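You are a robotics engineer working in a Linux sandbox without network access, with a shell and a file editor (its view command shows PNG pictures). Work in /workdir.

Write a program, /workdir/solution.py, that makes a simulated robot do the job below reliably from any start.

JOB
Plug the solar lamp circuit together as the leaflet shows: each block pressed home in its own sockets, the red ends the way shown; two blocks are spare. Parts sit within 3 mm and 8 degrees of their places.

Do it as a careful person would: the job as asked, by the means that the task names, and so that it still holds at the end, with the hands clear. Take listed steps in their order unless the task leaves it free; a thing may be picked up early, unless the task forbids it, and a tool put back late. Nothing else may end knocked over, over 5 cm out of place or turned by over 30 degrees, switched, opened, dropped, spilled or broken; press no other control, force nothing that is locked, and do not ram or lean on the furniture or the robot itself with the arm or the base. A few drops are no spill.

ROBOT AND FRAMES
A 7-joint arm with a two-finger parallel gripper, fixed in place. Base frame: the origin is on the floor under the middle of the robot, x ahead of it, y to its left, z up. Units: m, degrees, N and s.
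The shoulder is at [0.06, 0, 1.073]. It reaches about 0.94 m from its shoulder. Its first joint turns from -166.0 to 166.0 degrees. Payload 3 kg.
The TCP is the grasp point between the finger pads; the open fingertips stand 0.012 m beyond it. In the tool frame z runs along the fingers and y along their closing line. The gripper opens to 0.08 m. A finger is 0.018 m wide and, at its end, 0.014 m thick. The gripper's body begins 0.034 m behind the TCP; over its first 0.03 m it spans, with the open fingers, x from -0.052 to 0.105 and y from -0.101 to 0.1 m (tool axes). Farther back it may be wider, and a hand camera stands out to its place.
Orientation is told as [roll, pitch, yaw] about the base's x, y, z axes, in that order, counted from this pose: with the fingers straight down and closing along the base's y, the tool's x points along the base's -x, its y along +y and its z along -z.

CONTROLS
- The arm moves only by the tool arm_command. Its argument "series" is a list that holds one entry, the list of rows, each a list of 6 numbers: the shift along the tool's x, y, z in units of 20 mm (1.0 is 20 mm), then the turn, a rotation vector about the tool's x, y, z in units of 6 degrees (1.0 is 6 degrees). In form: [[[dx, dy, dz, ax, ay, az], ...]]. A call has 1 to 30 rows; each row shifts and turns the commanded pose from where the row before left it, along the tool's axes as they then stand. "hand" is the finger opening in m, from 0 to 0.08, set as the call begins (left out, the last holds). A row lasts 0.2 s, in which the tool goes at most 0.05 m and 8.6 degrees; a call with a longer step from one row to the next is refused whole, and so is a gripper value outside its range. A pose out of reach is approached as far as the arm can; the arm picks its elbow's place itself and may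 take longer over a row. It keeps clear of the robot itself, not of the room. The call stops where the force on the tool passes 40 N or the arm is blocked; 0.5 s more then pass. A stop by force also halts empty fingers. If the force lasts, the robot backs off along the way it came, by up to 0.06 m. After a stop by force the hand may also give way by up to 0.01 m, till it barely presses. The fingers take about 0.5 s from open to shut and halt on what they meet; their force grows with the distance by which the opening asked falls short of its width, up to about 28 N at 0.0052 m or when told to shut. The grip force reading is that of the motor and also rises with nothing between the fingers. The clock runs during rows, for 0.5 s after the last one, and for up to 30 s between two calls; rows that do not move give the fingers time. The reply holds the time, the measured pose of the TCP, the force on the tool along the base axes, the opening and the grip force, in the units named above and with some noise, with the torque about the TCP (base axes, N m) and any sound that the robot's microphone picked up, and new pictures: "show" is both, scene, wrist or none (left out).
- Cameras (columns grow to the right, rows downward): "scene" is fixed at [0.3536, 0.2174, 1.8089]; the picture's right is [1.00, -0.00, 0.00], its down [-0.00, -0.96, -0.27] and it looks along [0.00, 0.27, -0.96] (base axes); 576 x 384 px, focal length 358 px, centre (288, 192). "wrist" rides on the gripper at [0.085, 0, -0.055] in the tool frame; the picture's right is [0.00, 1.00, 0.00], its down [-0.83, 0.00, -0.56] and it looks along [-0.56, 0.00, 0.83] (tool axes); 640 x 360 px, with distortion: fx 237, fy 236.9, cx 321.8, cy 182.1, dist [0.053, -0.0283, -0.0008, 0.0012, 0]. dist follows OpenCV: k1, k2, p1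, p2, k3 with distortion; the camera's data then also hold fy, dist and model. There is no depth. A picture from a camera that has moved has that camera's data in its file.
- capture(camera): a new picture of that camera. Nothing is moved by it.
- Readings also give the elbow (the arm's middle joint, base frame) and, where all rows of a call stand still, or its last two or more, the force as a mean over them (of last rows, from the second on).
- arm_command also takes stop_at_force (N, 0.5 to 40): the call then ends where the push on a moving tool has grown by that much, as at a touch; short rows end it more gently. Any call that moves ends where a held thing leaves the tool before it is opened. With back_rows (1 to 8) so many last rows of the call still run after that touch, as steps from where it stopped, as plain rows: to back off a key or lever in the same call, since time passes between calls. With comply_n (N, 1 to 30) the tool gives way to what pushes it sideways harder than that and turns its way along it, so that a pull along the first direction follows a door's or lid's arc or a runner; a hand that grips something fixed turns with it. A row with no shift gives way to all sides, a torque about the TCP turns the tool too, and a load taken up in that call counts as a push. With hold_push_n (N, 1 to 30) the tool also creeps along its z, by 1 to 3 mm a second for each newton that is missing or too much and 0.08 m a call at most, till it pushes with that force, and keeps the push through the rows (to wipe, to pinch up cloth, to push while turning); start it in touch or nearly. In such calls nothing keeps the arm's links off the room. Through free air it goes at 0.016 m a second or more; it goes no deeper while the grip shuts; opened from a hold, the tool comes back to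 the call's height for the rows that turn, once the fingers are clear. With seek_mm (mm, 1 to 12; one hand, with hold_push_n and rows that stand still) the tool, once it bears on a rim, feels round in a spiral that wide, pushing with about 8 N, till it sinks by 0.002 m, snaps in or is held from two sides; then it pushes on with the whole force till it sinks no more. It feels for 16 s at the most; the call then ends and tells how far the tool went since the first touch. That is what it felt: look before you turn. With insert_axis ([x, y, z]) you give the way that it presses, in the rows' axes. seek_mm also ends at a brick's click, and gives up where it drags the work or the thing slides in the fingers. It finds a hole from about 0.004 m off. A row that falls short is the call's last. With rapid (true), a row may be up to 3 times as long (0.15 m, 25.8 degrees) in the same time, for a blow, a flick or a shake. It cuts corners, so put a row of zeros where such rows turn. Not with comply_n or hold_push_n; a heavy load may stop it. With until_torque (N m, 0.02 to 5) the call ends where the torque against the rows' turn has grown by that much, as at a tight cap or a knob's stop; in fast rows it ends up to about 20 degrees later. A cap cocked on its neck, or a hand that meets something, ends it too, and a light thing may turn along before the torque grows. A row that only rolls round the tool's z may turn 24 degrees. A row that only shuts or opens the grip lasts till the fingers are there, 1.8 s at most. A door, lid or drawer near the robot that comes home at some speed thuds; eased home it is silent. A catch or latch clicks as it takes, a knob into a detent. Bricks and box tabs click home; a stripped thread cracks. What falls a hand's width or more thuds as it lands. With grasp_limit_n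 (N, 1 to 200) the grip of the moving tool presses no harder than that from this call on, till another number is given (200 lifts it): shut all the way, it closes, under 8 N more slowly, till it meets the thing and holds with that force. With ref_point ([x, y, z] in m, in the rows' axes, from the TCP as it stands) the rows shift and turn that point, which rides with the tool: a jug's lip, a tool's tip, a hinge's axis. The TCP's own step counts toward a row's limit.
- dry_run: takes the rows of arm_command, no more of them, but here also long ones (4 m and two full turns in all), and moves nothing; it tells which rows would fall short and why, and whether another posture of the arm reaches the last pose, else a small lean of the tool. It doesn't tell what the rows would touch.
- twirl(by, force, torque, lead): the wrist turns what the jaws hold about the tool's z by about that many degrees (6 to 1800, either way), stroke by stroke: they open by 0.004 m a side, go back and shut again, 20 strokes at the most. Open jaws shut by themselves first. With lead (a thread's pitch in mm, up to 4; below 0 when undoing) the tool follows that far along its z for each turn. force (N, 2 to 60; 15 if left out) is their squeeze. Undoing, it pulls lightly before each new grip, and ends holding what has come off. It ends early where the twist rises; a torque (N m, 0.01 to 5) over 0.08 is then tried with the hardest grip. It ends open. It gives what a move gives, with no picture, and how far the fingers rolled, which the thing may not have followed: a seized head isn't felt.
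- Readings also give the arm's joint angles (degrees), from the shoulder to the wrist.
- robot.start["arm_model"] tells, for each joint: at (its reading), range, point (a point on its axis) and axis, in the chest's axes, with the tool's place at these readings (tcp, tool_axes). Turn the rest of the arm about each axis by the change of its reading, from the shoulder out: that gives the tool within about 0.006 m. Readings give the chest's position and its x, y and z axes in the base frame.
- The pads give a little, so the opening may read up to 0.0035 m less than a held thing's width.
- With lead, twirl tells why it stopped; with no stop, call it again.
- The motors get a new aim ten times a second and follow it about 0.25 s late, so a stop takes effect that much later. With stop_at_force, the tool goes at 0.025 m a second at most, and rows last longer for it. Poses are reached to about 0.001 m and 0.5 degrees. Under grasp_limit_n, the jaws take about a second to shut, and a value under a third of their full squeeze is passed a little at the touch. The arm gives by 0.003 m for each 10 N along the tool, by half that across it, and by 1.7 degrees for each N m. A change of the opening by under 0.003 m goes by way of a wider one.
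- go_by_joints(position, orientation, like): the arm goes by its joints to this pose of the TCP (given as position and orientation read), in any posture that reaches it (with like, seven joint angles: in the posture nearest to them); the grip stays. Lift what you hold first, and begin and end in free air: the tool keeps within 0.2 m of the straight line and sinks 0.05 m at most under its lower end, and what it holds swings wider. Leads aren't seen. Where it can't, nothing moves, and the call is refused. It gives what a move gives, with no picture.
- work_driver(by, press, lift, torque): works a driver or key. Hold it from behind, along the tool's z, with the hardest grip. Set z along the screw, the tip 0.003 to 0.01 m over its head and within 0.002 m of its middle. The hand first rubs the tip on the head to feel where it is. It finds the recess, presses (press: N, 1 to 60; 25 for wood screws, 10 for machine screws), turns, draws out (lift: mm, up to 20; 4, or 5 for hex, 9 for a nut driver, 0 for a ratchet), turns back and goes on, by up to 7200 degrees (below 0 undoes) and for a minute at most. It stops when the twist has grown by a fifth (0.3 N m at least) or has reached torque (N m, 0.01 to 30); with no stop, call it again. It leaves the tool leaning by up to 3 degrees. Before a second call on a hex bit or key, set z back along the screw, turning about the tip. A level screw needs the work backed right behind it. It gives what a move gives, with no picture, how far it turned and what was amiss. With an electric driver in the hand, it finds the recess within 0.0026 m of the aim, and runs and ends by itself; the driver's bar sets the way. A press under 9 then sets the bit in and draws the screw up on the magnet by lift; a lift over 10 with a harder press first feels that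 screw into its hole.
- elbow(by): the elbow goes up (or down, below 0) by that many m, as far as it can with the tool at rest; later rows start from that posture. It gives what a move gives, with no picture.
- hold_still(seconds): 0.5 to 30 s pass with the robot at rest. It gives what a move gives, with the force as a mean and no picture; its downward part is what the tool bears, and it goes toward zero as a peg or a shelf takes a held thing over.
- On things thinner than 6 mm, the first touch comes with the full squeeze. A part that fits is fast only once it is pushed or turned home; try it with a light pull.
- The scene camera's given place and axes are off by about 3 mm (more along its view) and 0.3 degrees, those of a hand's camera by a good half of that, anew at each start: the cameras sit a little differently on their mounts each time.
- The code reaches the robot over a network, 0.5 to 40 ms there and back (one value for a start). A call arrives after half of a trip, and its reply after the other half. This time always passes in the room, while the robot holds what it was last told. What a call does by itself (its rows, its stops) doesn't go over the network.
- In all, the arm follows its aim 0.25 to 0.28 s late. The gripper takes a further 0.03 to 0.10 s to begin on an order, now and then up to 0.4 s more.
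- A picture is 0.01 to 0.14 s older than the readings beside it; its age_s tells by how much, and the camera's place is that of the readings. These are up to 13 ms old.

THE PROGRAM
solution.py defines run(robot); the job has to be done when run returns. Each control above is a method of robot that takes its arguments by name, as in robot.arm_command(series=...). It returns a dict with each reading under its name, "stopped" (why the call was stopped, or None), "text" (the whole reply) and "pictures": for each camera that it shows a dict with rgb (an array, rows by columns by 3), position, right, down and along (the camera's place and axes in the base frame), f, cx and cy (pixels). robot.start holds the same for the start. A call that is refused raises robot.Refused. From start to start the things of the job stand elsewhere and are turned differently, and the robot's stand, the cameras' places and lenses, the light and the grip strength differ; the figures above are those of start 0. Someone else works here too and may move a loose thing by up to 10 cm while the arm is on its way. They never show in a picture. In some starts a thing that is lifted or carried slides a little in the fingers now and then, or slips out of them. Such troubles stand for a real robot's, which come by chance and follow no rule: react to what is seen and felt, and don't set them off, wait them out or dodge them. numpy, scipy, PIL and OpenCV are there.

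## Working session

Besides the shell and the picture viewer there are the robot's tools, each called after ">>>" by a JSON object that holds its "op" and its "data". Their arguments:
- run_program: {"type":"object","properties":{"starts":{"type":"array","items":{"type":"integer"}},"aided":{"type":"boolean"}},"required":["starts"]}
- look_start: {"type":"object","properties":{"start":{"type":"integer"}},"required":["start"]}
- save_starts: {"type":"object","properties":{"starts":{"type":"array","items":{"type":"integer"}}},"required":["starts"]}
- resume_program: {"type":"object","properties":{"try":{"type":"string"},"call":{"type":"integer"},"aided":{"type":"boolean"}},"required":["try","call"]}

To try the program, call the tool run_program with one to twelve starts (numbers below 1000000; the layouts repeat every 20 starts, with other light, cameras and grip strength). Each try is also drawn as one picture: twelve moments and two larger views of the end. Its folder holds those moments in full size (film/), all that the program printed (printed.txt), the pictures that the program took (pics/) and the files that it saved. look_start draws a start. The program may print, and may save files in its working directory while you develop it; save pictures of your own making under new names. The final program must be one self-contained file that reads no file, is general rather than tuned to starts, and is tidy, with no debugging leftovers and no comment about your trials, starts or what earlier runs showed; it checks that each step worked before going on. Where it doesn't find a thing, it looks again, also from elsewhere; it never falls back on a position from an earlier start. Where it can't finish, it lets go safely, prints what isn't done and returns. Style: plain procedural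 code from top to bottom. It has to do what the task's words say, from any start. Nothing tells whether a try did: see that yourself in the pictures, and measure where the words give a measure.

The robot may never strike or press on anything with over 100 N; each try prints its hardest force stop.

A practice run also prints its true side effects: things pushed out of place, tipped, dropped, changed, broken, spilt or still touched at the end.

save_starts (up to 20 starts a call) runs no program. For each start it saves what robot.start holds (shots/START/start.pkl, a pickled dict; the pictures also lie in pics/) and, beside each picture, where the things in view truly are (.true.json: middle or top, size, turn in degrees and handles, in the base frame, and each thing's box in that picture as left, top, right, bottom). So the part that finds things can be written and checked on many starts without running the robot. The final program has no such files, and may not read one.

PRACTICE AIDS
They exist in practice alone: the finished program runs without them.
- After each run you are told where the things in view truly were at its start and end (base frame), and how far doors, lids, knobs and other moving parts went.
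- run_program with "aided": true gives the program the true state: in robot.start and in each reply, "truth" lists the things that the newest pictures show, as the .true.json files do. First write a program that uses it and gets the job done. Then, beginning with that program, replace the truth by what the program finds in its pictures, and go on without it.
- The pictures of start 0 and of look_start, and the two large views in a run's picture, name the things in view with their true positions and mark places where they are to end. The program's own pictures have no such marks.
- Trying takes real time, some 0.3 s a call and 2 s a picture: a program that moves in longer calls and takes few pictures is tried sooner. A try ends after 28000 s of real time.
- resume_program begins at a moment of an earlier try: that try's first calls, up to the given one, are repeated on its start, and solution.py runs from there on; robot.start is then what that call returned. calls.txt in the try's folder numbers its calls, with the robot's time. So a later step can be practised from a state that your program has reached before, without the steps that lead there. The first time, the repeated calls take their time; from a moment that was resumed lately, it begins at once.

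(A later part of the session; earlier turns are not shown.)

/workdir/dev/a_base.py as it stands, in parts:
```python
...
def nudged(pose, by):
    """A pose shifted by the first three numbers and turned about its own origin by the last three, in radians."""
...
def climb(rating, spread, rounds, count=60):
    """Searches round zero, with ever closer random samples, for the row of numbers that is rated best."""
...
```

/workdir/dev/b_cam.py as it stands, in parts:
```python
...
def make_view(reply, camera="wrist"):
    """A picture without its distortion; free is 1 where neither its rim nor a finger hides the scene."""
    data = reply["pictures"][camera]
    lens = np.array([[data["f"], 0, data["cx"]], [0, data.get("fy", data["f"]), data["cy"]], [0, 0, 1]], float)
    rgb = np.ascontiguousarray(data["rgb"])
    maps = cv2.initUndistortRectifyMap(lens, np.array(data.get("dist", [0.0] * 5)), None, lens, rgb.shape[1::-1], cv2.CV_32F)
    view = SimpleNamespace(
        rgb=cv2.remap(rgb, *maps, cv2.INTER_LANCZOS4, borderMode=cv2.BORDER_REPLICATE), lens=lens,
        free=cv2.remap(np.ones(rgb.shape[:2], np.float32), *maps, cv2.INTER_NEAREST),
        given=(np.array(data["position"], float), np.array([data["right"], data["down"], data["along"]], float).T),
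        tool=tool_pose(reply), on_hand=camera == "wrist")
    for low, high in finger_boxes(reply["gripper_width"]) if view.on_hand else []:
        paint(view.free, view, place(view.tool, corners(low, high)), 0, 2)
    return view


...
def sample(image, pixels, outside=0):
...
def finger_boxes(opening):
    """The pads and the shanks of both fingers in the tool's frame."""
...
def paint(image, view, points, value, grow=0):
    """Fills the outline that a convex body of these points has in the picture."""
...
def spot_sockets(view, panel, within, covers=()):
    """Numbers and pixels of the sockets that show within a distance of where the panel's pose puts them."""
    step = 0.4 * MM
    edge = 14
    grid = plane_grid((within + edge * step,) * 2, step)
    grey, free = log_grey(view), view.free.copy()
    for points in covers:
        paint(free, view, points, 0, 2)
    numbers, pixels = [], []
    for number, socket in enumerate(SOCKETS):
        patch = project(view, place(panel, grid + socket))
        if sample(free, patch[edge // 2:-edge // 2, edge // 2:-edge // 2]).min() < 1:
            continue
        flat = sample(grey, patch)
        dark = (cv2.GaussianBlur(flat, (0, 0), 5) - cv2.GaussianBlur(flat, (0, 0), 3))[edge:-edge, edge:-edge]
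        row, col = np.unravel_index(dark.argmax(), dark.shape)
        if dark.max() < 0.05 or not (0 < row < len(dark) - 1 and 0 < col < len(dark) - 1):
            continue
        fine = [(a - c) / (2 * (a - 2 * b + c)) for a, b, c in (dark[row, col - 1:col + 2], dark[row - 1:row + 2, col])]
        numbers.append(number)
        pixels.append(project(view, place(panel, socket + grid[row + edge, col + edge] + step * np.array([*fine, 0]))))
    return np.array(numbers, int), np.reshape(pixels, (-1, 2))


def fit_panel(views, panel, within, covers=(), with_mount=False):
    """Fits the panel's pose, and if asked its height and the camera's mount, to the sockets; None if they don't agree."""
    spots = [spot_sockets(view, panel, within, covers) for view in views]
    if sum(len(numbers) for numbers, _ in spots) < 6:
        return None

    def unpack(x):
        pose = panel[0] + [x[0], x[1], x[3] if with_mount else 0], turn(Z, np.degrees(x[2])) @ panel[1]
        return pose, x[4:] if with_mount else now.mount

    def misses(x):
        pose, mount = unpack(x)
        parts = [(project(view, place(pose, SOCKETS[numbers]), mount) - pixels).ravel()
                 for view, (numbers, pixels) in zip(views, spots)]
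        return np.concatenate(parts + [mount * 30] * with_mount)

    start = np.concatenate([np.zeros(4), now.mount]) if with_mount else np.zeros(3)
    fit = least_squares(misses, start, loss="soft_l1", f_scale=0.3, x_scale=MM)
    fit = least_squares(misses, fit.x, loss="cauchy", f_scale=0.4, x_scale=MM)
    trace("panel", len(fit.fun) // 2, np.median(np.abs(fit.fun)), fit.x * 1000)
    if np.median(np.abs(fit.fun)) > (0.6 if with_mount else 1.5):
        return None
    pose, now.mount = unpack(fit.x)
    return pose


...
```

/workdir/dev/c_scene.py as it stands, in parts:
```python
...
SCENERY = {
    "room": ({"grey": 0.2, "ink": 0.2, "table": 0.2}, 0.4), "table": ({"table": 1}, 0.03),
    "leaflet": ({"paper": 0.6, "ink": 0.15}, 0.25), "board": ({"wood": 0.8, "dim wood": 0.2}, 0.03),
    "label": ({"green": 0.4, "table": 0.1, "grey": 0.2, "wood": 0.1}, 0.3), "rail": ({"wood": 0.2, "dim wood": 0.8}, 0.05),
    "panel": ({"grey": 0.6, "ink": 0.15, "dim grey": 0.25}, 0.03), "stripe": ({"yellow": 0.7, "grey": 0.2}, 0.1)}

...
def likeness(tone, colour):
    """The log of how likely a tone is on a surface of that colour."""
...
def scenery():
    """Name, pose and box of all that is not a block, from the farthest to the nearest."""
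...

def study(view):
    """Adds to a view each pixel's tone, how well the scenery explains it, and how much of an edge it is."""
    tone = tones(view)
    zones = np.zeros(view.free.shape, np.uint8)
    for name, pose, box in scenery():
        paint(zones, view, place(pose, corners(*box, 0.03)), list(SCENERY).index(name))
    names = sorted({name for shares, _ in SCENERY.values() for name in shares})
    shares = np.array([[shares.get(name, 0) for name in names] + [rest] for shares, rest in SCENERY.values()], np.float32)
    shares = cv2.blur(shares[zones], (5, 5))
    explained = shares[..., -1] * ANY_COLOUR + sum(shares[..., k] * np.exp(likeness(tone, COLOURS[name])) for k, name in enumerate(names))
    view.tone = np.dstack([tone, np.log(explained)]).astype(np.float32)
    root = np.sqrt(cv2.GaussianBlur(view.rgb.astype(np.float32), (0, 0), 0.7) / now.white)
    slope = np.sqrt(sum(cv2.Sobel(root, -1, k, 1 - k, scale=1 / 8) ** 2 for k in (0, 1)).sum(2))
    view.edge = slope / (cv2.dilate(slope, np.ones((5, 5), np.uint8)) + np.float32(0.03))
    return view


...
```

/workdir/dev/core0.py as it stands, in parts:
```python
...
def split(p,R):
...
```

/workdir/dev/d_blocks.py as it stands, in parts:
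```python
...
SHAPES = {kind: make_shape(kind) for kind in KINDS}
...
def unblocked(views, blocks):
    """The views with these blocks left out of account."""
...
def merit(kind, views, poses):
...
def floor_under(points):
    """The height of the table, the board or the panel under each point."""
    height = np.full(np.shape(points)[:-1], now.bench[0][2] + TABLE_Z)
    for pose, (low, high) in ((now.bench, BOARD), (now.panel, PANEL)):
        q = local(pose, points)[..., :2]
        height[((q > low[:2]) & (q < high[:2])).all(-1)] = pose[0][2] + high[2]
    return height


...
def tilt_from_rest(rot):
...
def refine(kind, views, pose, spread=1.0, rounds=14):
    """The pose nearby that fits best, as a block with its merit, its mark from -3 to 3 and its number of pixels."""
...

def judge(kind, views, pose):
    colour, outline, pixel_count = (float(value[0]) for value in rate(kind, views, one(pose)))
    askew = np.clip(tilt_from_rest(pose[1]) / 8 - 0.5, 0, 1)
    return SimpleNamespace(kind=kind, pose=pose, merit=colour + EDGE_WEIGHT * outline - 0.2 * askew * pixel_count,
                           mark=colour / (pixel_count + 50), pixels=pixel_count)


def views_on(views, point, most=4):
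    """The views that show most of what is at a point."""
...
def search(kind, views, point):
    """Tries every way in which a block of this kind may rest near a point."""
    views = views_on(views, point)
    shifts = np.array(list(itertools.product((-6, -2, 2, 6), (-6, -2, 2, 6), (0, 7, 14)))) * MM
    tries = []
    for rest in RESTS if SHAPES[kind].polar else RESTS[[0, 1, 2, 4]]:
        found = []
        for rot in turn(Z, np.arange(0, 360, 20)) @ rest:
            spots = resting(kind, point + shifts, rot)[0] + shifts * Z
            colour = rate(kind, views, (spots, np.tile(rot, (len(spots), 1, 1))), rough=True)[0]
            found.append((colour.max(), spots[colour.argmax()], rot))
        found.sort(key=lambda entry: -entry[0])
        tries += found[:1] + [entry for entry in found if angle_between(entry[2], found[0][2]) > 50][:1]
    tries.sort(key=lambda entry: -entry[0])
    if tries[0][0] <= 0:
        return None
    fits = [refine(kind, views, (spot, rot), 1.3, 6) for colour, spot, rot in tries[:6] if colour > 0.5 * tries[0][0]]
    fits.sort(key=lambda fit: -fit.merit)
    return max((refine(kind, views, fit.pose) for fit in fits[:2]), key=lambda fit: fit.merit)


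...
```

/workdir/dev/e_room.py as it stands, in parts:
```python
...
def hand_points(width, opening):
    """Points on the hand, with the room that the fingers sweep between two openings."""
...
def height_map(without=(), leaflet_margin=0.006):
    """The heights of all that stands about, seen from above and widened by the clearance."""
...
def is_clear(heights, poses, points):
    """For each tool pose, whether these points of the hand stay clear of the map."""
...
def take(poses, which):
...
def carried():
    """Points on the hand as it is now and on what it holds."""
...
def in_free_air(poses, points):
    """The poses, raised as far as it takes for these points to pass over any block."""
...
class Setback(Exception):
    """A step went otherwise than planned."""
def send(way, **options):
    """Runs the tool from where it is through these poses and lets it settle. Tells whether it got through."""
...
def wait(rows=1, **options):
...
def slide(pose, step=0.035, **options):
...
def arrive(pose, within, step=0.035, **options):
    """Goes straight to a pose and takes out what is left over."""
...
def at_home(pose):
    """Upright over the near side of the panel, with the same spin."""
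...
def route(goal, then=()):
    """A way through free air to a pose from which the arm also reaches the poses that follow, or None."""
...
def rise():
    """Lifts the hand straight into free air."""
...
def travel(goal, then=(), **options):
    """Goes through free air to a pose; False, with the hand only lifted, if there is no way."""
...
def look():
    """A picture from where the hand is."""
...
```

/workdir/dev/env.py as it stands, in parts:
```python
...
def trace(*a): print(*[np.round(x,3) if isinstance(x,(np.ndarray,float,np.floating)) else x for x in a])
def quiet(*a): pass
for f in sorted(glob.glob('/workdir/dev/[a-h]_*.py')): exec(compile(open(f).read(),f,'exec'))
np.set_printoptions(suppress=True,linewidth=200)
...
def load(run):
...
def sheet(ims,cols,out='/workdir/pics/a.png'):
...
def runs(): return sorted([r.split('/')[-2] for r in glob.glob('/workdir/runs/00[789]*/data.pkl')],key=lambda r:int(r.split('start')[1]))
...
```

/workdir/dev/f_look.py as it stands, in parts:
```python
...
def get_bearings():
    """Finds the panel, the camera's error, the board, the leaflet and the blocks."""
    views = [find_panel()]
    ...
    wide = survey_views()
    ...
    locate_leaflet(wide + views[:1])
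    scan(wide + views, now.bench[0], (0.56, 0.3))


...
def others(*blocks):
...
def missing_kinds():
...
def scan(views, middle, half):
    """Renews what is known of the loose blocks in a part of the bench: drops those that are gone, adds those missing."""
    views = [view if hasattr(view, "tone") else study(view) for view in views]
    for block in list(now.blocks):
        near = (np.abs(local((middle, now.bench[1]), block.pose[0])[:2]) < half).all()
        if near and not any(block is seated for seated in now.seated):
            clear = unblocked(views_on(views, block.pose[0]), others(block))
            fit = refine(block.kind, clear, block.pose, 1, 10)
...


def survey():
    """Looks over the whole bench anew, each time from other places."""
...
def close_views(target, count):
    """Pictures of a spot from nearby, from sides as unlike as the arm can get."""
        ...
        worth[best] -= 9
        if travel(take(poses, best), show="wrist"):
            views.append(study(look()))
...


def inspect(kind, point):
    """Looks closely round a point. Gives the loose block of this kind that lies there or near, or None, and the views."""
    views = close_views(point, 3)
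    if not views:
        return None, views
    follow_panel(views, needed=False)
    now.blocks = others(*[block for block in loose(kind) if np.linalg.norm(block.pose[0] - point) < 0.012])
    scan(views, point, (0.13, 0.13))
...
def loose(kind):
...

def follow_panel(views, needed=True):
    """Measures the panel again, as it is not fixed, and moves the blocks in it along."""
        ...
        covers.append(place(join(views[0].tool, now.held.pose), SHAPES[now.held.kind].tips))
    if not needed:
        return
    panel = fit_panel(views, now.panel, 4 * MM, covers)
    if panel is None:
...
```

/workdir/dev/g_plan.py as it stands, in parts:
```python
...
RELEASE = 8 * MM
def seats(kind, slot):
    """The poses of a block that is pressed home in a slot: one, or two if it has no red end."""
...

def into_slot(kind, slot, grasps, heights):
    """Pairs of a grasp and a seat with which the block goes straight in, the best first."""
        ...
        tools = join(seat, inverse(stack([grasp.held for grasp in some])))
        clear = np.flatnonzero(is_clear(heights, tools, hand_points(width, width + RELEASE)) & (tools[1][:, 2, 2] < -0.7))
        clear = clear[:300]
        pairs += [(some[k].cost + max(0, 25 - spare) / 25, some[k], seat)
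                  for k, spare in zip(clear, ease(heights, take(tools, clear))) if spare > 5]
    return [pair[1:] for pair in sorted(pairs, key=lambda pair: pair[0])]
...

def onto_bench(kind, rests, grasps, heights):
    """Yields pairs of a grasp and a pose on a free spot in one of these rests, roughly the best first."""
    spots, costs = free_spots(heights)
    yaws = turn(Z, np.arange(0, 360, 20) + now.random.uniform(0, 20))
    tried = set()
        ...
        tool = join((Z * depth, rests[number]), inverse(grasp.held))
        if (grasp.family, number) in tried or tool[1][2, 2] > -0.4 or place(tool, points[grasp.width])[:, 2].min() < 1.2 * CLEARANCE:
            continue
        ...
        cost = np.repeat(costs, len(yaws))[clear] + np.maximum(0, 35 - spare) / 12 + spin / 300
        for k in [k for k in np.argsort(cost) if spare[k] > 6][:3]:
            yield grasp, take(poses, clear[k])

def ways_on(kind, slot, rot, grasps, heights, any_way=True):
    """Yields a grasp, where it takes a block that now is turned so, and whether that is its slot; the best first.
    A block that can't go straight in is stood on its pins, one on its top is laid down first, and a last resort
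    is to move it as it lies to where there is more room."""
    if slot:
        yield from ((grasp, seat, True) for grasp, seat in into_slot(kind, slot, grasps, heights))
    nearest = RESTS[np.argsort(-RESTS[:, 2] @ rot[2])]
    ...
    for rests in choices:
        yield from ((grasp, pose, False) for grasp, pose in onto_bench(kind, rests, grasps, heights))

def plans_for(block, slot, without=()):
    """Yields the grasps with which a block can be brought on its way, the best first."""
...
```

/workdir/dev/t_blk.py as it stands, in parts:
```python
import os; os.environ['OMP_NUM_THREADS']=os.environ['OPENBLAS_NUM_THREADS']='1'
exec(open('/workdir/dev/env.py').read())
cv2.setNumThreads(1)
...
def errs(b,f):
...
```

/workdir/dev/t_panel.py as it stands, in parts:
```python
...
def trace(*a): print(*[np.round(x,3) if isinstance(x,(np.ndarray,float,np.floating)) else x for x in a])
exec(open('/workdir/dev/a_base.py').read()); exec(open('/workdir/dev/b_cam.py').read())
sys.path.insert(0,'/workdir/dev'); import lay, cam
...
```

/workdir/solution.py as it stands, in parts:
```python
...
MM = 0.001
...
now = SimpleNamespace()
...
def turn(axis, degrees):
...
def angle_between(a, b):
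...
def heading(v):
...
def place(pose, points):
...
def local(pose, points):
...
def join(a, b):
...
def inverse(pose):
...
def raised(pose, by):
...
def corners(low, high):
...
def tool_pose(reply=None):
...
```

```bash
cd /workdir && cat > dev/h_job.py <<'E'


# ---------------------------------------------------------------- the job

# The leaflet's steps: the block, and its slot as x and y in mm on the panel and the way that its red end points.
CIRCUIT = [("link", (-60, -60, 0)), ("link", (0, -60, 0)), ("link", (60, -60, 0)),
           ("link", (-90, -30, 90)), ("link", (-30, -30, 90)), ("link", (60, 60, 0)),
           ("diode", (-60, 60, 180)), ("solar", (-90, 30, 90)),
           ("fuse", (0, 60, 0)), ("capacitor", (-30, 30, 90)),
           ("lamp", (90, -30, 90)), ("resistor", (90, 30, 90))]
PIN_LENGTH = 14 * MM
WIDE_OPEN = 0.08


def has_hold():
    """Whether something is still between the fingers."""
    if now.held and now.reply["gripper_width"] < 8 * MM:
        print("The", now.held.kind, "block has slipped out.")
        now.held, now.lost_at = None, tool_pose()[0]
    return now.held is not None


def see_held(view):
    """Measures how the block sits in the fingers. Tells whether it sits much as was thought."""
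    kind, before = now.held.kind, now.held.pose
    views = unblocked([study(view, holding=True)], [])

    def fit(start, spread, pull, rounds):
        spread = np.array(spread) * [MM, MM, MM, 0.01, 0.01, 0.01]
        by = climb(lambda by: merit(kind, views, join(view.tool, nudged(start, by))) - pull * ((by / spread) ** 2).sum(1), spread, rounds)
        pose = nudged(start, by)
        return pose, judge(kind, views, join(view.tool, pose), resting_only=False)

    pose, near = fit(before, (1.2, 0.4, 1.2, 0.5, 4, 0.5), 50, 14)
    starts = [nudged(before, np.array([x, 0, z, 0, roll, 0]))
              for x, z in ((0, 0), (0.005, 0), (-0.005, 0), (0, 0.006)) for roll in (-0.35, 0, 0.35)]
    far = max((fit(start, (2.5, 0.4, 2.5, 0.5, 12, 0.5), 5, 5) for start in starts), key=lambda found: found[1].merit)
    far = fit(far[0], (1.5, 0.4, 1.5, 0.5, 6, 0.5), 5, 14)
    keep("held", view, kind, before, pose, far[0])
    trace("held", kind, round(near.mark, 2), round(near.pixels), (pose[0] - before[0]) * 1000, Rotation.from_matrix(pose[1] @ before[1].T).as_rotvec(degrees=True)[1], "far", round((far[1].merit - near.merit) / near.pixels, 2), (far[0][0] - before[0]) * 1000, Rotation.from_matrix(far[0][1] @ before[1].T).as_rotvec(degrees=True)[1])
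    if far[1].merit > near.merit + 0.15 * near.pixels:
        pose, near = far
    now.held.sure = near.mark > 0.2
    if now.held.sure:
        now.held.pose = pose
    return now.held.sure and np.linalg.norm(pose[0] - before[0]) < 3 * MM and angle_between(pose[1], before[1]) < 6


def pick_up(block, grasp):
    """Takes a block with this grasp; False if the hand can't get there."""
    ready = grasp.tool[0] + grasp.upward * 0.015, grasp.tool[1]
    hover = in_free_air(ready, hand_points(grasp.width, grasp.opening))
    if not travel(hover, then=[grasp.tool], hand=float(grasp.opening), show="wrist"):
        return False
    view = study(look())
    fit = refine(block.kind, unblocked([view], others(block)), block.pose, np.array([1, 1, 0, 0, 0, 0.5]), 8)
    keep("hover", view, block.kind, block.pose, fit.pose)
    trace("hover", block.kind, fit.mark, round(fit.pixels), (fit.pose[0] - block.pose[0]) * 1000)
    if fit.pixels > 200 and (fit.mark < 0.4 * block.mark or np.linalg.norm(fit.pose[0] - block.pose[0]) > 3 * MM):
        raise Setback(f"the {block.kind} block isn't where it was")
    arrive(hover, 1.5 * MM)
    arrive(ready, 0.8 * MM, 0.02, stop_at_force=4)
    arrive(grasp.tool, 0.6 * MM, 0.004, stop_at_force=4)
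    tool = tool_pose()
    wait(2, hand=0)
    width = now.reply["gripper_width"]
    trace("grip", block.kind, grasp.family, width, grasp.width, now.reply["gripper_force"], (tool[0] - grasp.tool[0]) * 1000)
    if not -4 * MM < width - grasp.width < (2 * MM if grasp.family[2] == 0 else 12 * MM):
        wait(2, hand=float(grasp.opening))
        raise Setback(f"the fingers didn't shut on the {block.kind} block")
    now.held = SimpleNamespace(kind=block.kind, width=max(width, grasp.width), lay=block.pose[1], sure=True,
                               pose=(grasp.held[0] + (grasp.tool[0] - tool[0]) @ tool[1] * [1, 0, 1], grasp.held[1]))
    now.blocks = others(block)
    rise()
    return True


def push():
    """How hard the bench pushes the hand up."""
    return now.reply.get("mean force", now.reply["contact_force"])[2]


def let_go(unloaded):
    """Takes the load off the held block, opens the fingers and lifts the hand. Gives the block as it is left."""
    for _ in range(3):
        wait(3)
        trace("load", push() - unloaded, now.reply.get("mean force"))
        if push() - unloaded < 2:
            break
        slide(raised(tool_pose(), (push() - unloaded - 1) / 3300))
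    block = SimpleNamespace(kind=now.held.kind, pose=join(tool_pose(), now.held.pose), pixels=0, mark=1)
    opening = min(WIDE_OPEN, now.held.width + RELEASE)
    now.held = None
    now.blocks.append(block)
    wait(2, hand=float(opening))
    return block


def set_down(pose):
    """Lowers the held block till it touches, and leaves it there."""
    see_held(look())
    tool = join(pose, inverse(now.held.pose))
    arrive(in_free_air(tool, carried()), 1.5 * MM)
    wait(3)
    unloaded = push()
    if slide(raised(tool, 8 * MM), 0.02, stop_at_force=3, show="wrist"):
        if not see_held(look()) and now.held.sure:
            raise Setback(f"the {now.held.kind} block has slid in the fingers")
        tool = join(pose, inverse(now.held.pose))
        arrive(raised(tool, 5 * MM), 0.4 * MM, stop_at_force=3)
        slide(raised(tool, -8 * MM), 1.2 * MM, stop_at_force=2)
    trace("set down", (tool_pose()[0] - tool[0]) * 1000, angle_between(tool_pose()[1], tool[1]))
    if has_hold():
        let_go(unloaded)
    rise()


def plug_in(slot, seat):
    """Lines the held block's pins up over a slot and presses it home."""
    kind, on_panel = now.held.kind, join(inverse(now.panel), seat)

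    def seated_tool(offset=(0, 0)):
        pose = join(now.panel, on_panel)
        return join((pose[0] + pose[1][:, :2] @ offset, pose[1]), inverse(now.held.pose))

    def measure():
        view = look()
        follow_panel([view])
        if not see_held(view):
            raise Setback(f"the {kind} block has slid in the fingers")

    measure()
    arrive(in_free_air(seated_tool(), carried()), 1.5 * MM)
    wait(3)
    unloaded = push()
    for offset in np.array([(0, 0), (0, 0), (1.5, 0), (-1.5, 0), (0, 1.5), (0, -1.5)]) * MM:
        arrive(raised(seated_tool(), PIN_LENGTH + 6 * MM), MM, 0.02, stop_at_force=4, show="wrist")
        measure()
        tool = seated_tool(offset)
        arrive(raised(tool, PIN_LENGTH + 3 * MM), 0.25 * MM, stop_at_force=4)
        now.snapped = False
        slide(raised(tool, -3.5 * MM), 2 * MM, stop_at_force=8)
        short = tool_pose()[0][2] - tool[0][2]
        trace("pressed", kind, short * 1000, now.snapped, now.reply["contact_force"], local(tool, tool_pose()[0]) * 1000)
        if not has_hold():
            raise Setback("the block was lost")
        if not now.snapped and short < PIN_LENGTH - 4 * MM:
            slide(raised(tool, -7 * MM), 2 * MM, stop_at_force=18, comply_n=4)
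            short = tool_pose()[0][2] - tool[0][2]
            trace("pressed harder", kind, short * 1000, now.snapped, now.reply["contact_force"])
        if now.snapped or short < 1.5 * MM:
            break
        if short > PIN_LENGTH - 4 * MM:
            now.held.pose = now.held.pose[0] + (PIN_LENGTH - short) * tool_pose()[1][2], now.held.pose[1]
        slide(raised(tool_pose(), PIN_LENGTH + 5 * MM - short))
    else:
        now.held.sure = False
        raise Setback(f"the {kind} block doesn't go in")
    block = let_go(unloaded)
    block.pose, block.slot = join(now.panel, on_panel), slot
    now.seated.append(block)
    rise()
    wait(2, hand=WIDE_OPEN, show="wrist")
    check_seated([look()], [block])


def check_seated(views, blocks):
    """Counts those of these blocks as loose again that the pictures don't show in their seats."""
    follow_panel(views)
    views = [view if hasattr(view, "tone") else study(view) for view in views]
    for block in blocks:
        fit = refine(block.kind, unblocked(views, others(block)), block.pose)
        trace("seated", block.kind, fit.mark, round(fit.pixels), local(block.pose, fit.pose[0]) * 1000, angle_between(fit.pose[1], block.pose[1]))
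        if fit.pixels > 400 and (fit.mark < 0.3 or np.linalg.norm(fit.pose[0] - block.pose[0]) > 4 * MM):
            print("The", block.kind, "block isn't in its seat.")
            now.seated = [other for other in now.seated if other is not block]


def deliver(slot):
    """Brings the held block into a slot if it can go straight in, or else puts it down better than it lay."""
    trusted = now.held.sure
    see_held(look())
    held = now.held
    grasp = SimpleNamespace(tool=tool_pose(), held=held.pose, width=held.width, cost=0, family=None)
    ways = ways_on(held.kind, slot if trusted and held.sure else None, held.lay, [grasp], height_map(), slack=1)
    for _, pose, is_seat in itertools.islice(ways, 9):
        tool = join(pose, inverse(held.pose))
        trace("deliver", held.kind, is_seat, local(now.bench, pose[0]), pose[1][2], np.degrees(np.arccos(-tool[1][2, 2])))
        if travel(in_free_air(tool, carried()), then=[tool], show="wrist"):
            return plug_in(slot, pose) if is_seat else set_down(pose)
    raise Setback(f"there is no place for the {held.kind} block")


def take_first(block, slot):
    """Picks a block up with the best grasp that the hand gets to."""
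    tried = set()
    for grasp, _, _ in plans_for(block, slot):
        if grasp.family not in tried:
            tried.add(grasp.family)
            if pick_up(block, grasp):
                return True
            if len(tried) > 12:
                break
    return False


def fetch(kind, slot):
    """Picks up a block of this kind or, first, one that is in its way. Tells whether it is the one for the slot."""
    if now.lost_at is not None:
        spot, now.lost_at = now.lost_at * [1, 1, 0] + Z * floor_under(now.lost_at), None
        scan(close_views(spot, 3), spot, (0.2, 0.2))
    if not loose(kind) or len(missing_kinds()) > len(now.unfound):
        survey()
        now.unfound = missing_kinds()
    if not loose(kind):
        raise Setback(f"no {kind} block is to be seen")
    in_the_way = [block for block in others(*now.seated) if np.linalg.norm(block.pose[0] - seats(kind, slot)[0][0]) < 0.045]
    block = min(in_the_way or loose(kind), key=lambda block: 0.3 * (block.pose[1][2, 2] < 0.9) + now.random.uniform(0, 0.1 * now.setbacks)
                + abs(np.linalg.norm((block.pose[0] - now.shoulder)[:2]) - 0.5))
    block = inspect(block.kind, block.pose[0])
    if take_first(block, slot if block.kind == kind else None):
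        return block.kind == kind
    neighbours = [other for other in others(block, *now.seated) if "spare" not in other.kind]
    for other in sorted(neighbours, key=lambda other: np.linalg.norm(other.pose[0] - block.pose[0]))[:3]:
        if any(plans_for(block, slot, [other])) and take_first(inspect(other.kind, other.pose[0]), None):
            return other.kind == kind
    raise Setback(f"the hand can't get at the {block.kind} block")


def steps_left():
    return [(kind, slot) for kind, slot in CIRCUIT if all(block.slot != slot for block in now.seated)]


def assemble():
    """Works through the leaflet's steps, with a new look after each setback."""
    for _ in range(90):
        if now.setbacks > 10:
            return
        left = steps_left()
        try:
            if not left:
                check_seated(close_views(now.panel[0], 3), list(now.seated))
                if not steps_left():
                    return
                continue
            kind, slot = left[0]
            if not has_hold():
                fetch(kind, slot)
            if has_hold():
                deliver(slot if now.held.kind == kind else None)
        except Setback as setback:
            print("Setback:", setback)
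            trace("SETBACK", setback)
            now.setbacks += 1
            has_hold()
            back_off()
        if len(steps_left()) < len(left):
            now.setbacks = 0


def back_off():
    """Lifts the hand into free air, whatever has happened."""
    for _ in range(3):
        if slide(in_free_air(tool_pose(), carried()), 0.02):
            return


def finish():
    """Puts down what is still held and takes the hand away from the work."""
    try:
        if has_hold():
            deliver(None)
    except Setback as setback:
        print("Setback:", setback)
    if has_hold():
        slide(raised(tool_pose(), -0.2), 0.02, stop_at_force=2)
        wait(2, hand=float(min(WIDE_OPEN, now.held.width + RELEASE)))
        now.held = None
    back_off()
    way = route(at_home(tool_pose()))
    if way:
        send(way, hand=WIDE_OPEN)


def run(robot):
    vars(now).clear()
    vars(now).update(robot=robot, reply=robot.start, mount=np.zeros(6), random=np.random.default_rng(0), blocks=[], seated=[],
                     held=None, lost_at=None, unfound=[], snapped=False, surveys=0, setbacks=0,
                     shoulder=np.array(robot.start["chest position"]) + robot.start["arm_model"]["point"][0])
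    try:
        get_bearings()
    except Setback as setback:
        print("Nothing is plugged in:", setback)
        return
    assemble()
    finish()
    for kind, slot in steps_left():
        print(f"Not done: the {kind} block at {slot[:2]} mm on the panel.")
    if not steps_left():
        print("All twelve blocks are plugged in.")
E
cat > dev/z_debug.py <<'E'


import pickle, time, traceback
_OUT = open('log.txt', 'w'); _KEPT = []; _T0 = time.process_time()
np.set_printoptions(suppress=True, linewidth=200)
def trace(*a):
    print(f"[{_N[0]} {now.reply['clock']:.0f}s]", *[np.round(x, 3 if np.abs(x).max() < 1 else 1) if isinstance(x, (np.ndarray, float, np.floating)) else x for x in a], file=_OUT, flush=True)
_N = [0]
class _Robot:
    def __init__(s, r): s.r = r; s.start = r.start; s.Refused = r.Refused
    def __getattr__(s, n):
        def f(**k):
            _N[0] += 1; reply = getattr(s.r, n)(**k); reply['n'] = _N[0]
            h = reply.get('heard')
            if h and h != 'snap': trace('HEARD', h)
            return reply
        return f
_make_view = make_view
def make_view(reply, camera='wrist'):
    v = _make_view(reply, camera)
    r = {k: x for k, x in reply.items() if k not in ('pictures', 'text', 'arm_model')}
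    r['pictures'] = {camera: {**reply['pictures'][camera], 'rgb': cv2.imencode('.png', reply['pictures'][camera]['rgb'])[1]}}
    v.raw = r
    return v
def _state(): return pickle.dumps({k: x for k, x in vars(now).items() if k not in ('robot', 'reply')})
def keep(tag, views, *a):
    _KEPT.append((tag, _N[0], [v.raw for v in (views if isinstance(views, list) else [views])], _state(), pickle.dumps(a)))
_run = run
def run(robot):
    try: _run(_Robot(robot))
    except Exception: trace('CRASH', traceback.format_exc()); raise
    finally:
        trace('END cpu', round(time.process_time() - _T0), 'left', len(steps_left())); pickle.dump(_KEPT, open('kept.pkl', 'wb'))
E
cat > dev/build.py <<'E'
import glob,sys,re
src=''.join(open(f).read() for f in sorted(glob.glob('/workdir/dev/[a-h]_*.py')))
if 'final' in sys.argv: src=''.join(l for l in src.splitlines(True) if not re.match(r'\s*(trace|keep)\(',l))
else: src+=open('/workdir/dev/z_debug.py').read()
compile(src,'s','exec'); open('/workdir/solution.py','w').write(src); print(len(src.splitlines()),'lines')
E
python3 - <<'E'
import re
def sub(f,*pairs):
    s=open('/workdir/dev/'+f).read()
    for a,b in pairs:
        assert a in s,(f,a); s=s.replace(a,b)
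    open('/workdir/dev/'+f,'w').write(s)
sub('b_cam.py',('''    for low, high in finger_boxes(reply["gripper_width"]) if view.on_hand else []:
        paint(view.free, view, place(view.tool, corners(low, high)), 0, 2)
''','''    view.fingers = [place(view.tool, corners(*box)) for box in finger_boxes(reply["gripper_width"]) if view.on_hand]
    for points in view.fingers:
        paint(view.free, view, points, 0, 2)
'''),
('''    numbers, pixels = [], []
''','''    numbers, pixels, looked_for = [], [], 0
'''),('''        flat = sample(grey, patch)
''','''        looked_for += 1
        flat = sample(grey, patch)
'''),('''    return np.array(numbers, int), np.reshape(pixels, (-1, 2))''','''    return np.array(numbers, int), np.reshape(pixels, (-1, 2)), looked_for'''),
('''    if sum(len(numbers) for numbers, _ in spots) < 6:''','''    if sum(len(numbers) for numbers, _, _ in spots) < max(5, 0.6 * sum(looked_for for _, _, looked_for in spots)):'''),
('for view, (numbers, pixels) in zip','for view, (numbers, pixels, _) in zip'),
('[x[0], x[1], x[3] if with_mount else 0]','[x[0], x[1], x[3]]'),
('np.concatenate(parts + [mount * 30] * with_mount)','np.concatenate(parts + [mount * 30 if with_mount else x[3:] * 500])'),
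('if with_mount else np.zeros(3)','if with_mount else np.zeros(4)'),
('''show within a distance of where the panel's pose puts them."""''','''show near where the panel's pose puts them, and how many ought to show."""'''),
('''"""Fits the panel's pose, and if asked its height and the camera's mount,''','''"""Fits the panel's pose, and if asked the camera's mount,'''))
sub('c_scene.py',('''"stripe": ({"yellow": 0.7, "grey": 0.2}, 0.1)}''','''"stripe": ({"yellow": 0.7, "grey": 0.2}, 0.1),
    "things": ({"black": 0.3, "lit black": 0.3, "ink": 0.2}, 0.2)}'''),
('def study(view):','def study(view, holding=False):'),
('''    names = sorted(''','''    if holding:
        for points in [place(block.pose, SHAPES[block.kind].tips) for block in now.blocks] + view.fingers:
            paint(zones, view, points, list(SCENERY).index("things"))
        view = SimpleNamespace(**{**vars(view), "free": np.ones_like(view.free)})
    names = sorted('''),
('''and how much of an edge it is."""''','''and how much of an edge it is.
    For a look at a held block, the fingers and the other blocks count as scenery."""'''))
sub('d_blocks.py',('def judge(kind, views, pose):','def judge(kind, views, pose, resting_only=True):'),
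('askew = np.clip(tilt_from_rest(pose[1]) / 8 - 0.5, 0, 1)','askew = resting_only * np.clip(tilt_from_rest(pose[1]) / 8 - 0.5, 0, 1)'),
('''    shifts = np.array(list(itertools.product((-6, -2, 2, 6), (-6, -2, 2, 6), (0, 7, 14)))) * MM''','''    lifts = (0, 7, 14) if floor_under(point) < now.panel[0][2] - 0.01 else (-14, -7, 0, 7)
    shifts = np.array(list(itertools.product((-6, -2, 2, 6), (-6, -2, 2, 6), lifts))) * MM'''),
('''    height = np.full(''','''    height = np.full('''),
('''    views = views_on(views, point)
''','''    views = views_on(views, point)
    if not views:
        return None
'''))
sub('f_look.py',('''    """Looks closely round a point. Gives the loose block of this kind that lies there or near, or None, and the views."""
    views = close_views(point, 3)
    if not views:
        return None, views
    follow_panel(views, needed=False)
''','''    """Looks closely round a point and gives the loose block of this kind that lies there."""
    views = close_views(point, 3)
    if not views:
        raise Setback(f"the camera can't get near the {kind} block")
    keep("inspect", views, kind, point)
'''),('''        return None, views
    return block, views''','''        raise Setback(f"the {kind} block isn't where it was")
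    trace("inspected", kind, block.mark, local(now.bench, block.pose[0]), block.pose[1][2], heading(block.pose[1][:, 0]))
    return block'''),('def follow_panel(views, needed=True):','def follow_panel(views):'),('''    if not needed:
        return
''',''),('''    scan(wide + views, now.bench[0], (0.56, 0.3))''','''    keep("survey", wide + views)
    scan(wide + views, now.bench[0], (0.56, 0.3))'''),
('travel(take(poses, best), show="wrist")','travel(take(poses, best), hand=WIDE_OPEN, show="wrist")'),
('''    views = [view if hasattr(view, "tone") else study(view) for view in views]
    for block in list''','''    if not views:
        return
    views = [view if hasattr(view, "tone") else study(view) for view in views]
    for block in list'''),
('''            clear = unblocked(views_on(views, block.pose[0]), others(block))''','''            clear = unblocked(views_on(views, block.pose[0]), others(block))'''))
sub('g_plan.py',('def into_slot(kind, slot, grasps, heights):','def into_slot(kind, slot, grasps, heights, slack):'),
('is_clear(heights, tools, hand_points(width, width + RELEASE)) & (tools[1][:, 2, 2] < -0.7)','is_clear(heights - slack * 1.5 * MM, tools, hand_points(width, width + RELEASE))'),
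('if spare > 5]','if spare > 6 - 4 * slack]'),
('def onto_bench(kind, rests, grasps, heights):','def onto_bench(kind, rests, grasps, heights, slack):'),
('''    yaws = turn(''','''    heights = heights - slack * 2 * MM
    yaws = turn('''),
('''tool[1][2, 2] > -0.4 or place(tool, points[grasp.width])[:, 2].min() < 1.2 * CLEARANCE''','''place(tool, points[grasp.width])[:, 2].min() < CLEARANCE + (0.5 - 2 * slack) * MM'''),
('if spare[k] > 6][:3]','if spare[k] > 8 - 5 * slack][:3]'),
('grasps, heights, any_way=True):','grasps, heights, any_way=True, slack=0):'),
('into_slot(kind, slot, grasps, heights))','into_slot(kind, slot, grasps, heights, slack))'),
('onto_bench(kind, rests, grasps, heights))','onto_bench(kind, rests, grasps, heights, slack))'),
('''    to where there is more room."""''','''    to where there is more room."""''') if False else ('where there is more room."""','where there is more room. With slack, the margins are a little smaller."""'))
sub('env.py',('def quiet(*a): pass','def quiet(*a): pass\nkeep=quiet'))
E
cat > dev/t_plan.py <<'E'
exec(open('/workdir/dev/t_blk.py').read())
def job(r):
    global trace
    V,B=load(r); out=[]; trace=quiet
    vars(now).update(seated=[],held=None,leaflet_doubt=0,random=np.random.default_rng(0))
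    t=time.time(); S=[v for v in V if v.tag in('high','cal','survey')]
    scan(S,now.bench[0],(.56,.3)); t=time.time()-t
    for b in B:
        f=min([f for f in now.blocks if f.kind==b['kind']],key=lambda f:np.linalg.norm(f.pose[0]-b['at']),default=None)
        if f is None: out.append(f"MISS {b['kind']}"); continue
        d,a=errs(b,f)
        if np.abs(d).max()>4 or np.abs(a).max()>10: out.append(f"BAD {b['kind']} {b['tilt']} {d.round()} {a.round()} m{f.mark:.1f}")
    print(r,f'{t:.0f}s n={len(now.blocks)} minmark {min(f.mark for f in now.blocks):.2f}',*out,flush=True)
    pickle.dump((now.blocks,now.panel,now.leaflet),open(f'/workdir/runs/{r}/world.pkl','wb'))
import multiprocessing as mp
mp.Pool(2).map(job,[r for r in runs() if r.split('start')[1] in sys.argv[1].split(',') or sys.argv[1]=='all'],1)
E
time python3 dev/t_plan.py all
```

```text
008_start1 22s n=12 minmark 0.73 BAD solar 0 [-0. -0.  1.] [-178.    1.    2.] m2.6 BAD link 0 [-146.  188.    0.] [  0.  -0. -66.] m0.7 BAD link 0 [155. 150.   0.] [-0.  0. -3.] m0.7
009_start0 27s n=14 minmark 1.17 BAD link 0 [-1. -1. -1.] [171.  -3.  -9.] m1.3
008_start2 13s n=11 minmark 0.71 MISS capacitor MISS spare lamp BAD lamp 90 [ 99. -51.  77.] [-74.   0.   0.] m1.2 BAD link 0 [-148.   52.    0.] [  0.   0. -50.] m1.2 BAD link 0 [  10. -115.  -27.] [ 89. -19. -19.] m1.8
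008_start3 15s n=12 minmark 1.39 BAD spare lamp 0 [ 457. -337.   -7.] [-46.  34. -43.] m1.6 BAD link 0 [-155.  -53.    0.] [ 0.  0. 57.] m1.4 MISS spare resistor
008_start4 16s n=11 minmark 0.70 BAD spare lamp 0 [ 448. -302.    6.] [-167.   25.  -40.] m1.3 BAD link 0 [ 33. -64.   0.] [ 0.  0. 74.] m1.2 BAD link 0 [ 33. -29.   0.] [  0.  -0. -85.] m1.2 BAD lamp 0 [-227. -121.   18.] [-90. 149.  -9.] m1.5 BAD link 0 [-142.  -58.    0.] [  0.   0. -57.] m0.9
007_start5 16s n=12 minmark 0.50 BAD link 4 [-175.   49.  -11.] [-4.  0.  0.] m2.1 MISS spare resistor
007_start6 18s n=12 minmark 0.84 BAD link 0 [-235.   65.    0.] [  0.   0. -27.] m1.0 BAD link 0 [-233.  -75.   -6.] [127.  11.   5.] m2.2 BAD link 0 [ 0.  1. -6.] [-127.    1.   -1.] m2.2 MISS spare resistor
009_start7 14s n=13 minmark 0.48 BAD link 0 [-178.   45.    0.] [ -0.   0. -54.] m1.6
009_start8 14s n=14 minmark 0.81 BAD solar 0 [ 1. -0.  1.] [177.   3.  -2.] m2.6 BAD resistor 0 [-334. -117.   11.] [ 84. -33. -37.] m1.8 BAD spare lamp 0 [ 388. -318.    0.] [ 99.   5. -83.] m1.4 BAD link 0 [123.  81.   0.] [  0.  -0. -82.] m2.2 BAD lamp 0 [-303.  200.   15.] [   0. -123.  -61.] m2.4 BAD link 0 [171. 105. -27.] [-80. -50.  50.] m1.9 BAD spare resistor 0 [-407. -202.   -6.] [24.  1. 22.] m1.6
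008_start9 14s n=13 minmark 0.67 BAD link 0 [  -6. -118.    0.] [  0.  -0. -74.] m0.7 BAD lamp 0 [-211.   97.   -4.] [-115.    8.  130.] m0.7 BAD link 1 [-0.  1. -1.] [-173.    2.   -4.] m1.0
009_start10 15s n=14 minmark 0.86 BAD link 0 [103.  43.   0.] [ -0.  -0. -76.] m0.9 BAD link 0 [-205.   34.    0.] [ 0. -0. 16.] m1.5 BAD link 0 [  34. -190.  -11.] [138.  34. -56.] m2.1 BAD spare resistor 0 [-381. -239.  -11.] [100.   7. 106.] m1.8
008_start11 12s n=13 minmark 0.85 BAD spare lamp 0 [606. 238.   6.] [-59.  68.  76.] m2.3 MISS capacitor BAD link 0 [210.  -7.  -9.] [ 0.  0. 78.] m2.0 BAD lamp 0 [-112. -256.   -4.] [ -74. -158.   37.] m1.4 BAD link 0 [ 89. 159. -21.] [-40.  10. -22.] m0.9 BAD link 0 [-62. -51. -18.] [-89. -12.  12.] m1.6 BAD spare resistor 0 [-373. -223.    5.] [52. 66. 37.] m1.8
009_start12 16s n=13 minmark 0.75 BAD link 0 [ 1. -1.  0.] [-12.   7.  -2.] m1.4 BAD link 0 [ 12. 123.   0.] [-0. -0. 89.] m0.7 BAD link 180 [ 4. -1. -5.] [-32.   0.   0.] m1.6
009_start13 13s n=14 minmark 0.49 BAD link 0 [ 52.  77. -27.] [-81.  46. -46.] m2.1 BAD link 0 [-1.  2. -1.] [16. -0. -1.] m1.8
009_start14 16s n=13 minmark 0.54 BAD link 0 [ 1. -2. -2.] [-13.  -3.   1.] m1.0 BAD link 0 [ 31. -91.  -2.] [-12.   8. -86.] m1.0 BAD spare lamp 0 [ 380. -290.   16.] [-63.  96. -90.] m1.1 BAD link 0 [ 94. -47.  -2.] [-12.  -7.  38.] m1.0 BAD solar 0 [ 1. -1. -1.] [179.  -2.  -6.] m2.2 BAD link 0 [  50. -133.  -57.] [ 39.  12. -82.] m0.8 MISS spare resistor
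009_start15 13s n=11 minmark 0.85 BAD spare lamp 0 [ 401. -266.   19.] [-48.  78. -84.] m0.9 BAD link 0 [-129.  255.  -24.] [-128. -107.   18.] m1.5 BAD link 0 [185.  82.   0.] [ 0. -0. 60.] m1.7 BAD link 180 [ 1.  4. -2.] [-18.   0.   0.] m1.5 BAD link 0 [129. -33. -48.] [-85. -74. -62.] m0.8 BAD link 0 [ -32. -128.  -48.] [-123.  -32.  -93.] m0.8 BAD lamp 0 [-91. 356.  29.] [-12.   8. 125.] m2.6 BAD spare resistor 0 [-424. -210.    2.] [98.  5. 99.] m1.8
009_start16 17s n=14 minmark 0.90
009_start17 12s n=9 minmark 0.73 BAD solar 0 [ 1. -1.  1.] [177.   3.  -0.] m2.4 BAD spare lamp 0 [605. 115. -19.] [-118.  -46.  -86.] m2.3 BAD link 0 [-59. 130.   0.] [-0. -0.  6.] m0.7 BAD link 0 [163. -98.  -2.] [-0. -0. 19.] m0.7 BAD link 0 [148. 241.   0.] [-0. -0. 75.] m0.7 BAD link 0 [ 237. -129.    0.] [-0. -0. 41.] m0.7 BAD lamp 90 [-509.  345.   22.] [83.  0.  0.] m1.0 BAD link 0 [372. -73.   0.] [-0. -0. 39.] m0.7
009_start18 14s n=13 minmark 0.90 BAD link 0 [ 0. -0.  1.] [-166.   17.   -4.] m1.3 BAD link 0 [ 1.  3. -1.] [-157.    8.  -11.] m1.0 BAD link 0 [158.  34.  -1.] [-12.  -4.  15.] m1.0 BAD link 0 [ 1. -2. -1.] [-13.  -2.   1.] m1.0 BAD link 0 [ 336. -129.  -27.] [88. 21. 21.] m1.8
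009_start19 11s n=14 minmark 1.00 BAD link 0 [-66.  86.  -3.] [ 8. 12. 63.] m1.9 BAD link 0 [-1.  4. -3.] [12.  6.  2.] m1.9 BAD link 0 [-246.   67.  -10.] [ 13.   3. -57.] m1.9<string>:10: RuntimeWarning: invalid value encountered in arccos
<string>:10: RuntimeWarning: invalid value encountered in arccos

real	3m21.840s
user	4m54.472s
sys	1m25.814s
```

```bash
cd /workdir && cat > /tmp/d.py <<'E'
exec(open('dev/t_blk.py').read())
V,B=load('009_start17')
vars(now).update(seated=[],held=None,leaflet_doubt=0,random=np.random.default_rng(0))
S=[study(v) for v in V if v.tag in('high','cal','survey')]
for b in B: print(b['kind'],local(now.bench,b['at']).round(3),end='; ')
print()
scan(S,now.bench[0],(.56,.3))
ims=[]
for v in [S[i] for i in(0,2,6,7,10,12)]:
    im=v.rgb.copy(); g=np.clip(np.maximum(likeness(v.tone,COLOURS['black']),likeness(v.tone,COLOURS['lit black']))-v.tone[...,3],0,3)*v.free
    im[...,0]=np.maximum(im[...,0],g*85); g=np.clip(np.maximum(likeness(v.tone,COLOURS['white']),likeness(v.tone,COLOURS['slate']))-v.tone[...,3],0,3)*v.free; im[...,2]=np.maximum(im[...,2],g*85); im[v.free==0]//=2
    ims.append(im[::-1,::-1])
sheet(ims,3)
E
python3 /tmp/d.py | cut -c1-700 | head -40
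```

```text
solar [-0.434 -0.084 -0.012]; spare lamp [-0.289  0.04   0.004]; capacitor [-0.283  0.1    0.001]; resistor [-0.277 -0.04  -0.001]; link [-0.171 -0.119 -0.004]; link [-0.028 -0.133 -0.004]; diode [ 0.116  0.115 -0.001]; link [ 0.155 -0.086 -0.002]; link [ 0.158  0.076 -0.004]; link [ 0.24  -0.156 -0.004]; lamp [ 0.315  0.156 -0.016]; link [ 0.337 -0.037 -0.004]; spare resistor [ 0.344 -0.079  0.001]; fuse [ 0.353  0.077 -0.001]; 
sighted diode 2.66 [0.116 0.112 0.004] (2.47, 7665)
sighted fuse 2.621 [ 0.356  0.08  -0.005] (2.41, 3156)
sighted resistor 2.455 [-0.28  -0.04  -0.005] (2.22, 4631)
sighted link 2.378 [ 0.312  0.152 -0.023] None
sighted spare lamp 2.364 [ 0.312  0.152 -0.023] (2.32, 3219)
sighted capacitor 2.166 [-0.284  0.108  0.004] (2.12, 5410)
sighted solar 2.102 [-0.444 -0.08  -0.005] (2.43, 1965)
sighted link 1.845 [ 0.156 -0.088  0.004] (0.59, 8466)
sighted link 1.763 [-0.028 -0.136  0.004] (0.83, 6773)
sighted link 1.727 [-0.172 -0.12   0.004] None
sighted link 1.711 [0.164 0.08  0.004] None
sighted link 1.63 [ 0.344 -0.036  0.004] None
sighted link 1.614 [ 0.24  -0.156  0.004] (0.38, 3097)
sighted spare resistor 1.493 [ 0.348 -0.072 -0.014] (0.9, 2359)
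sighted lamp 1.489 [ 0.24  -0.156  0.004] None
sighted lamp 1.441 [ 0.344 -0.036  0.004] None
sighted lamp 1.432 [-0.296  0.036  0.004] (1.04, 3765)
```

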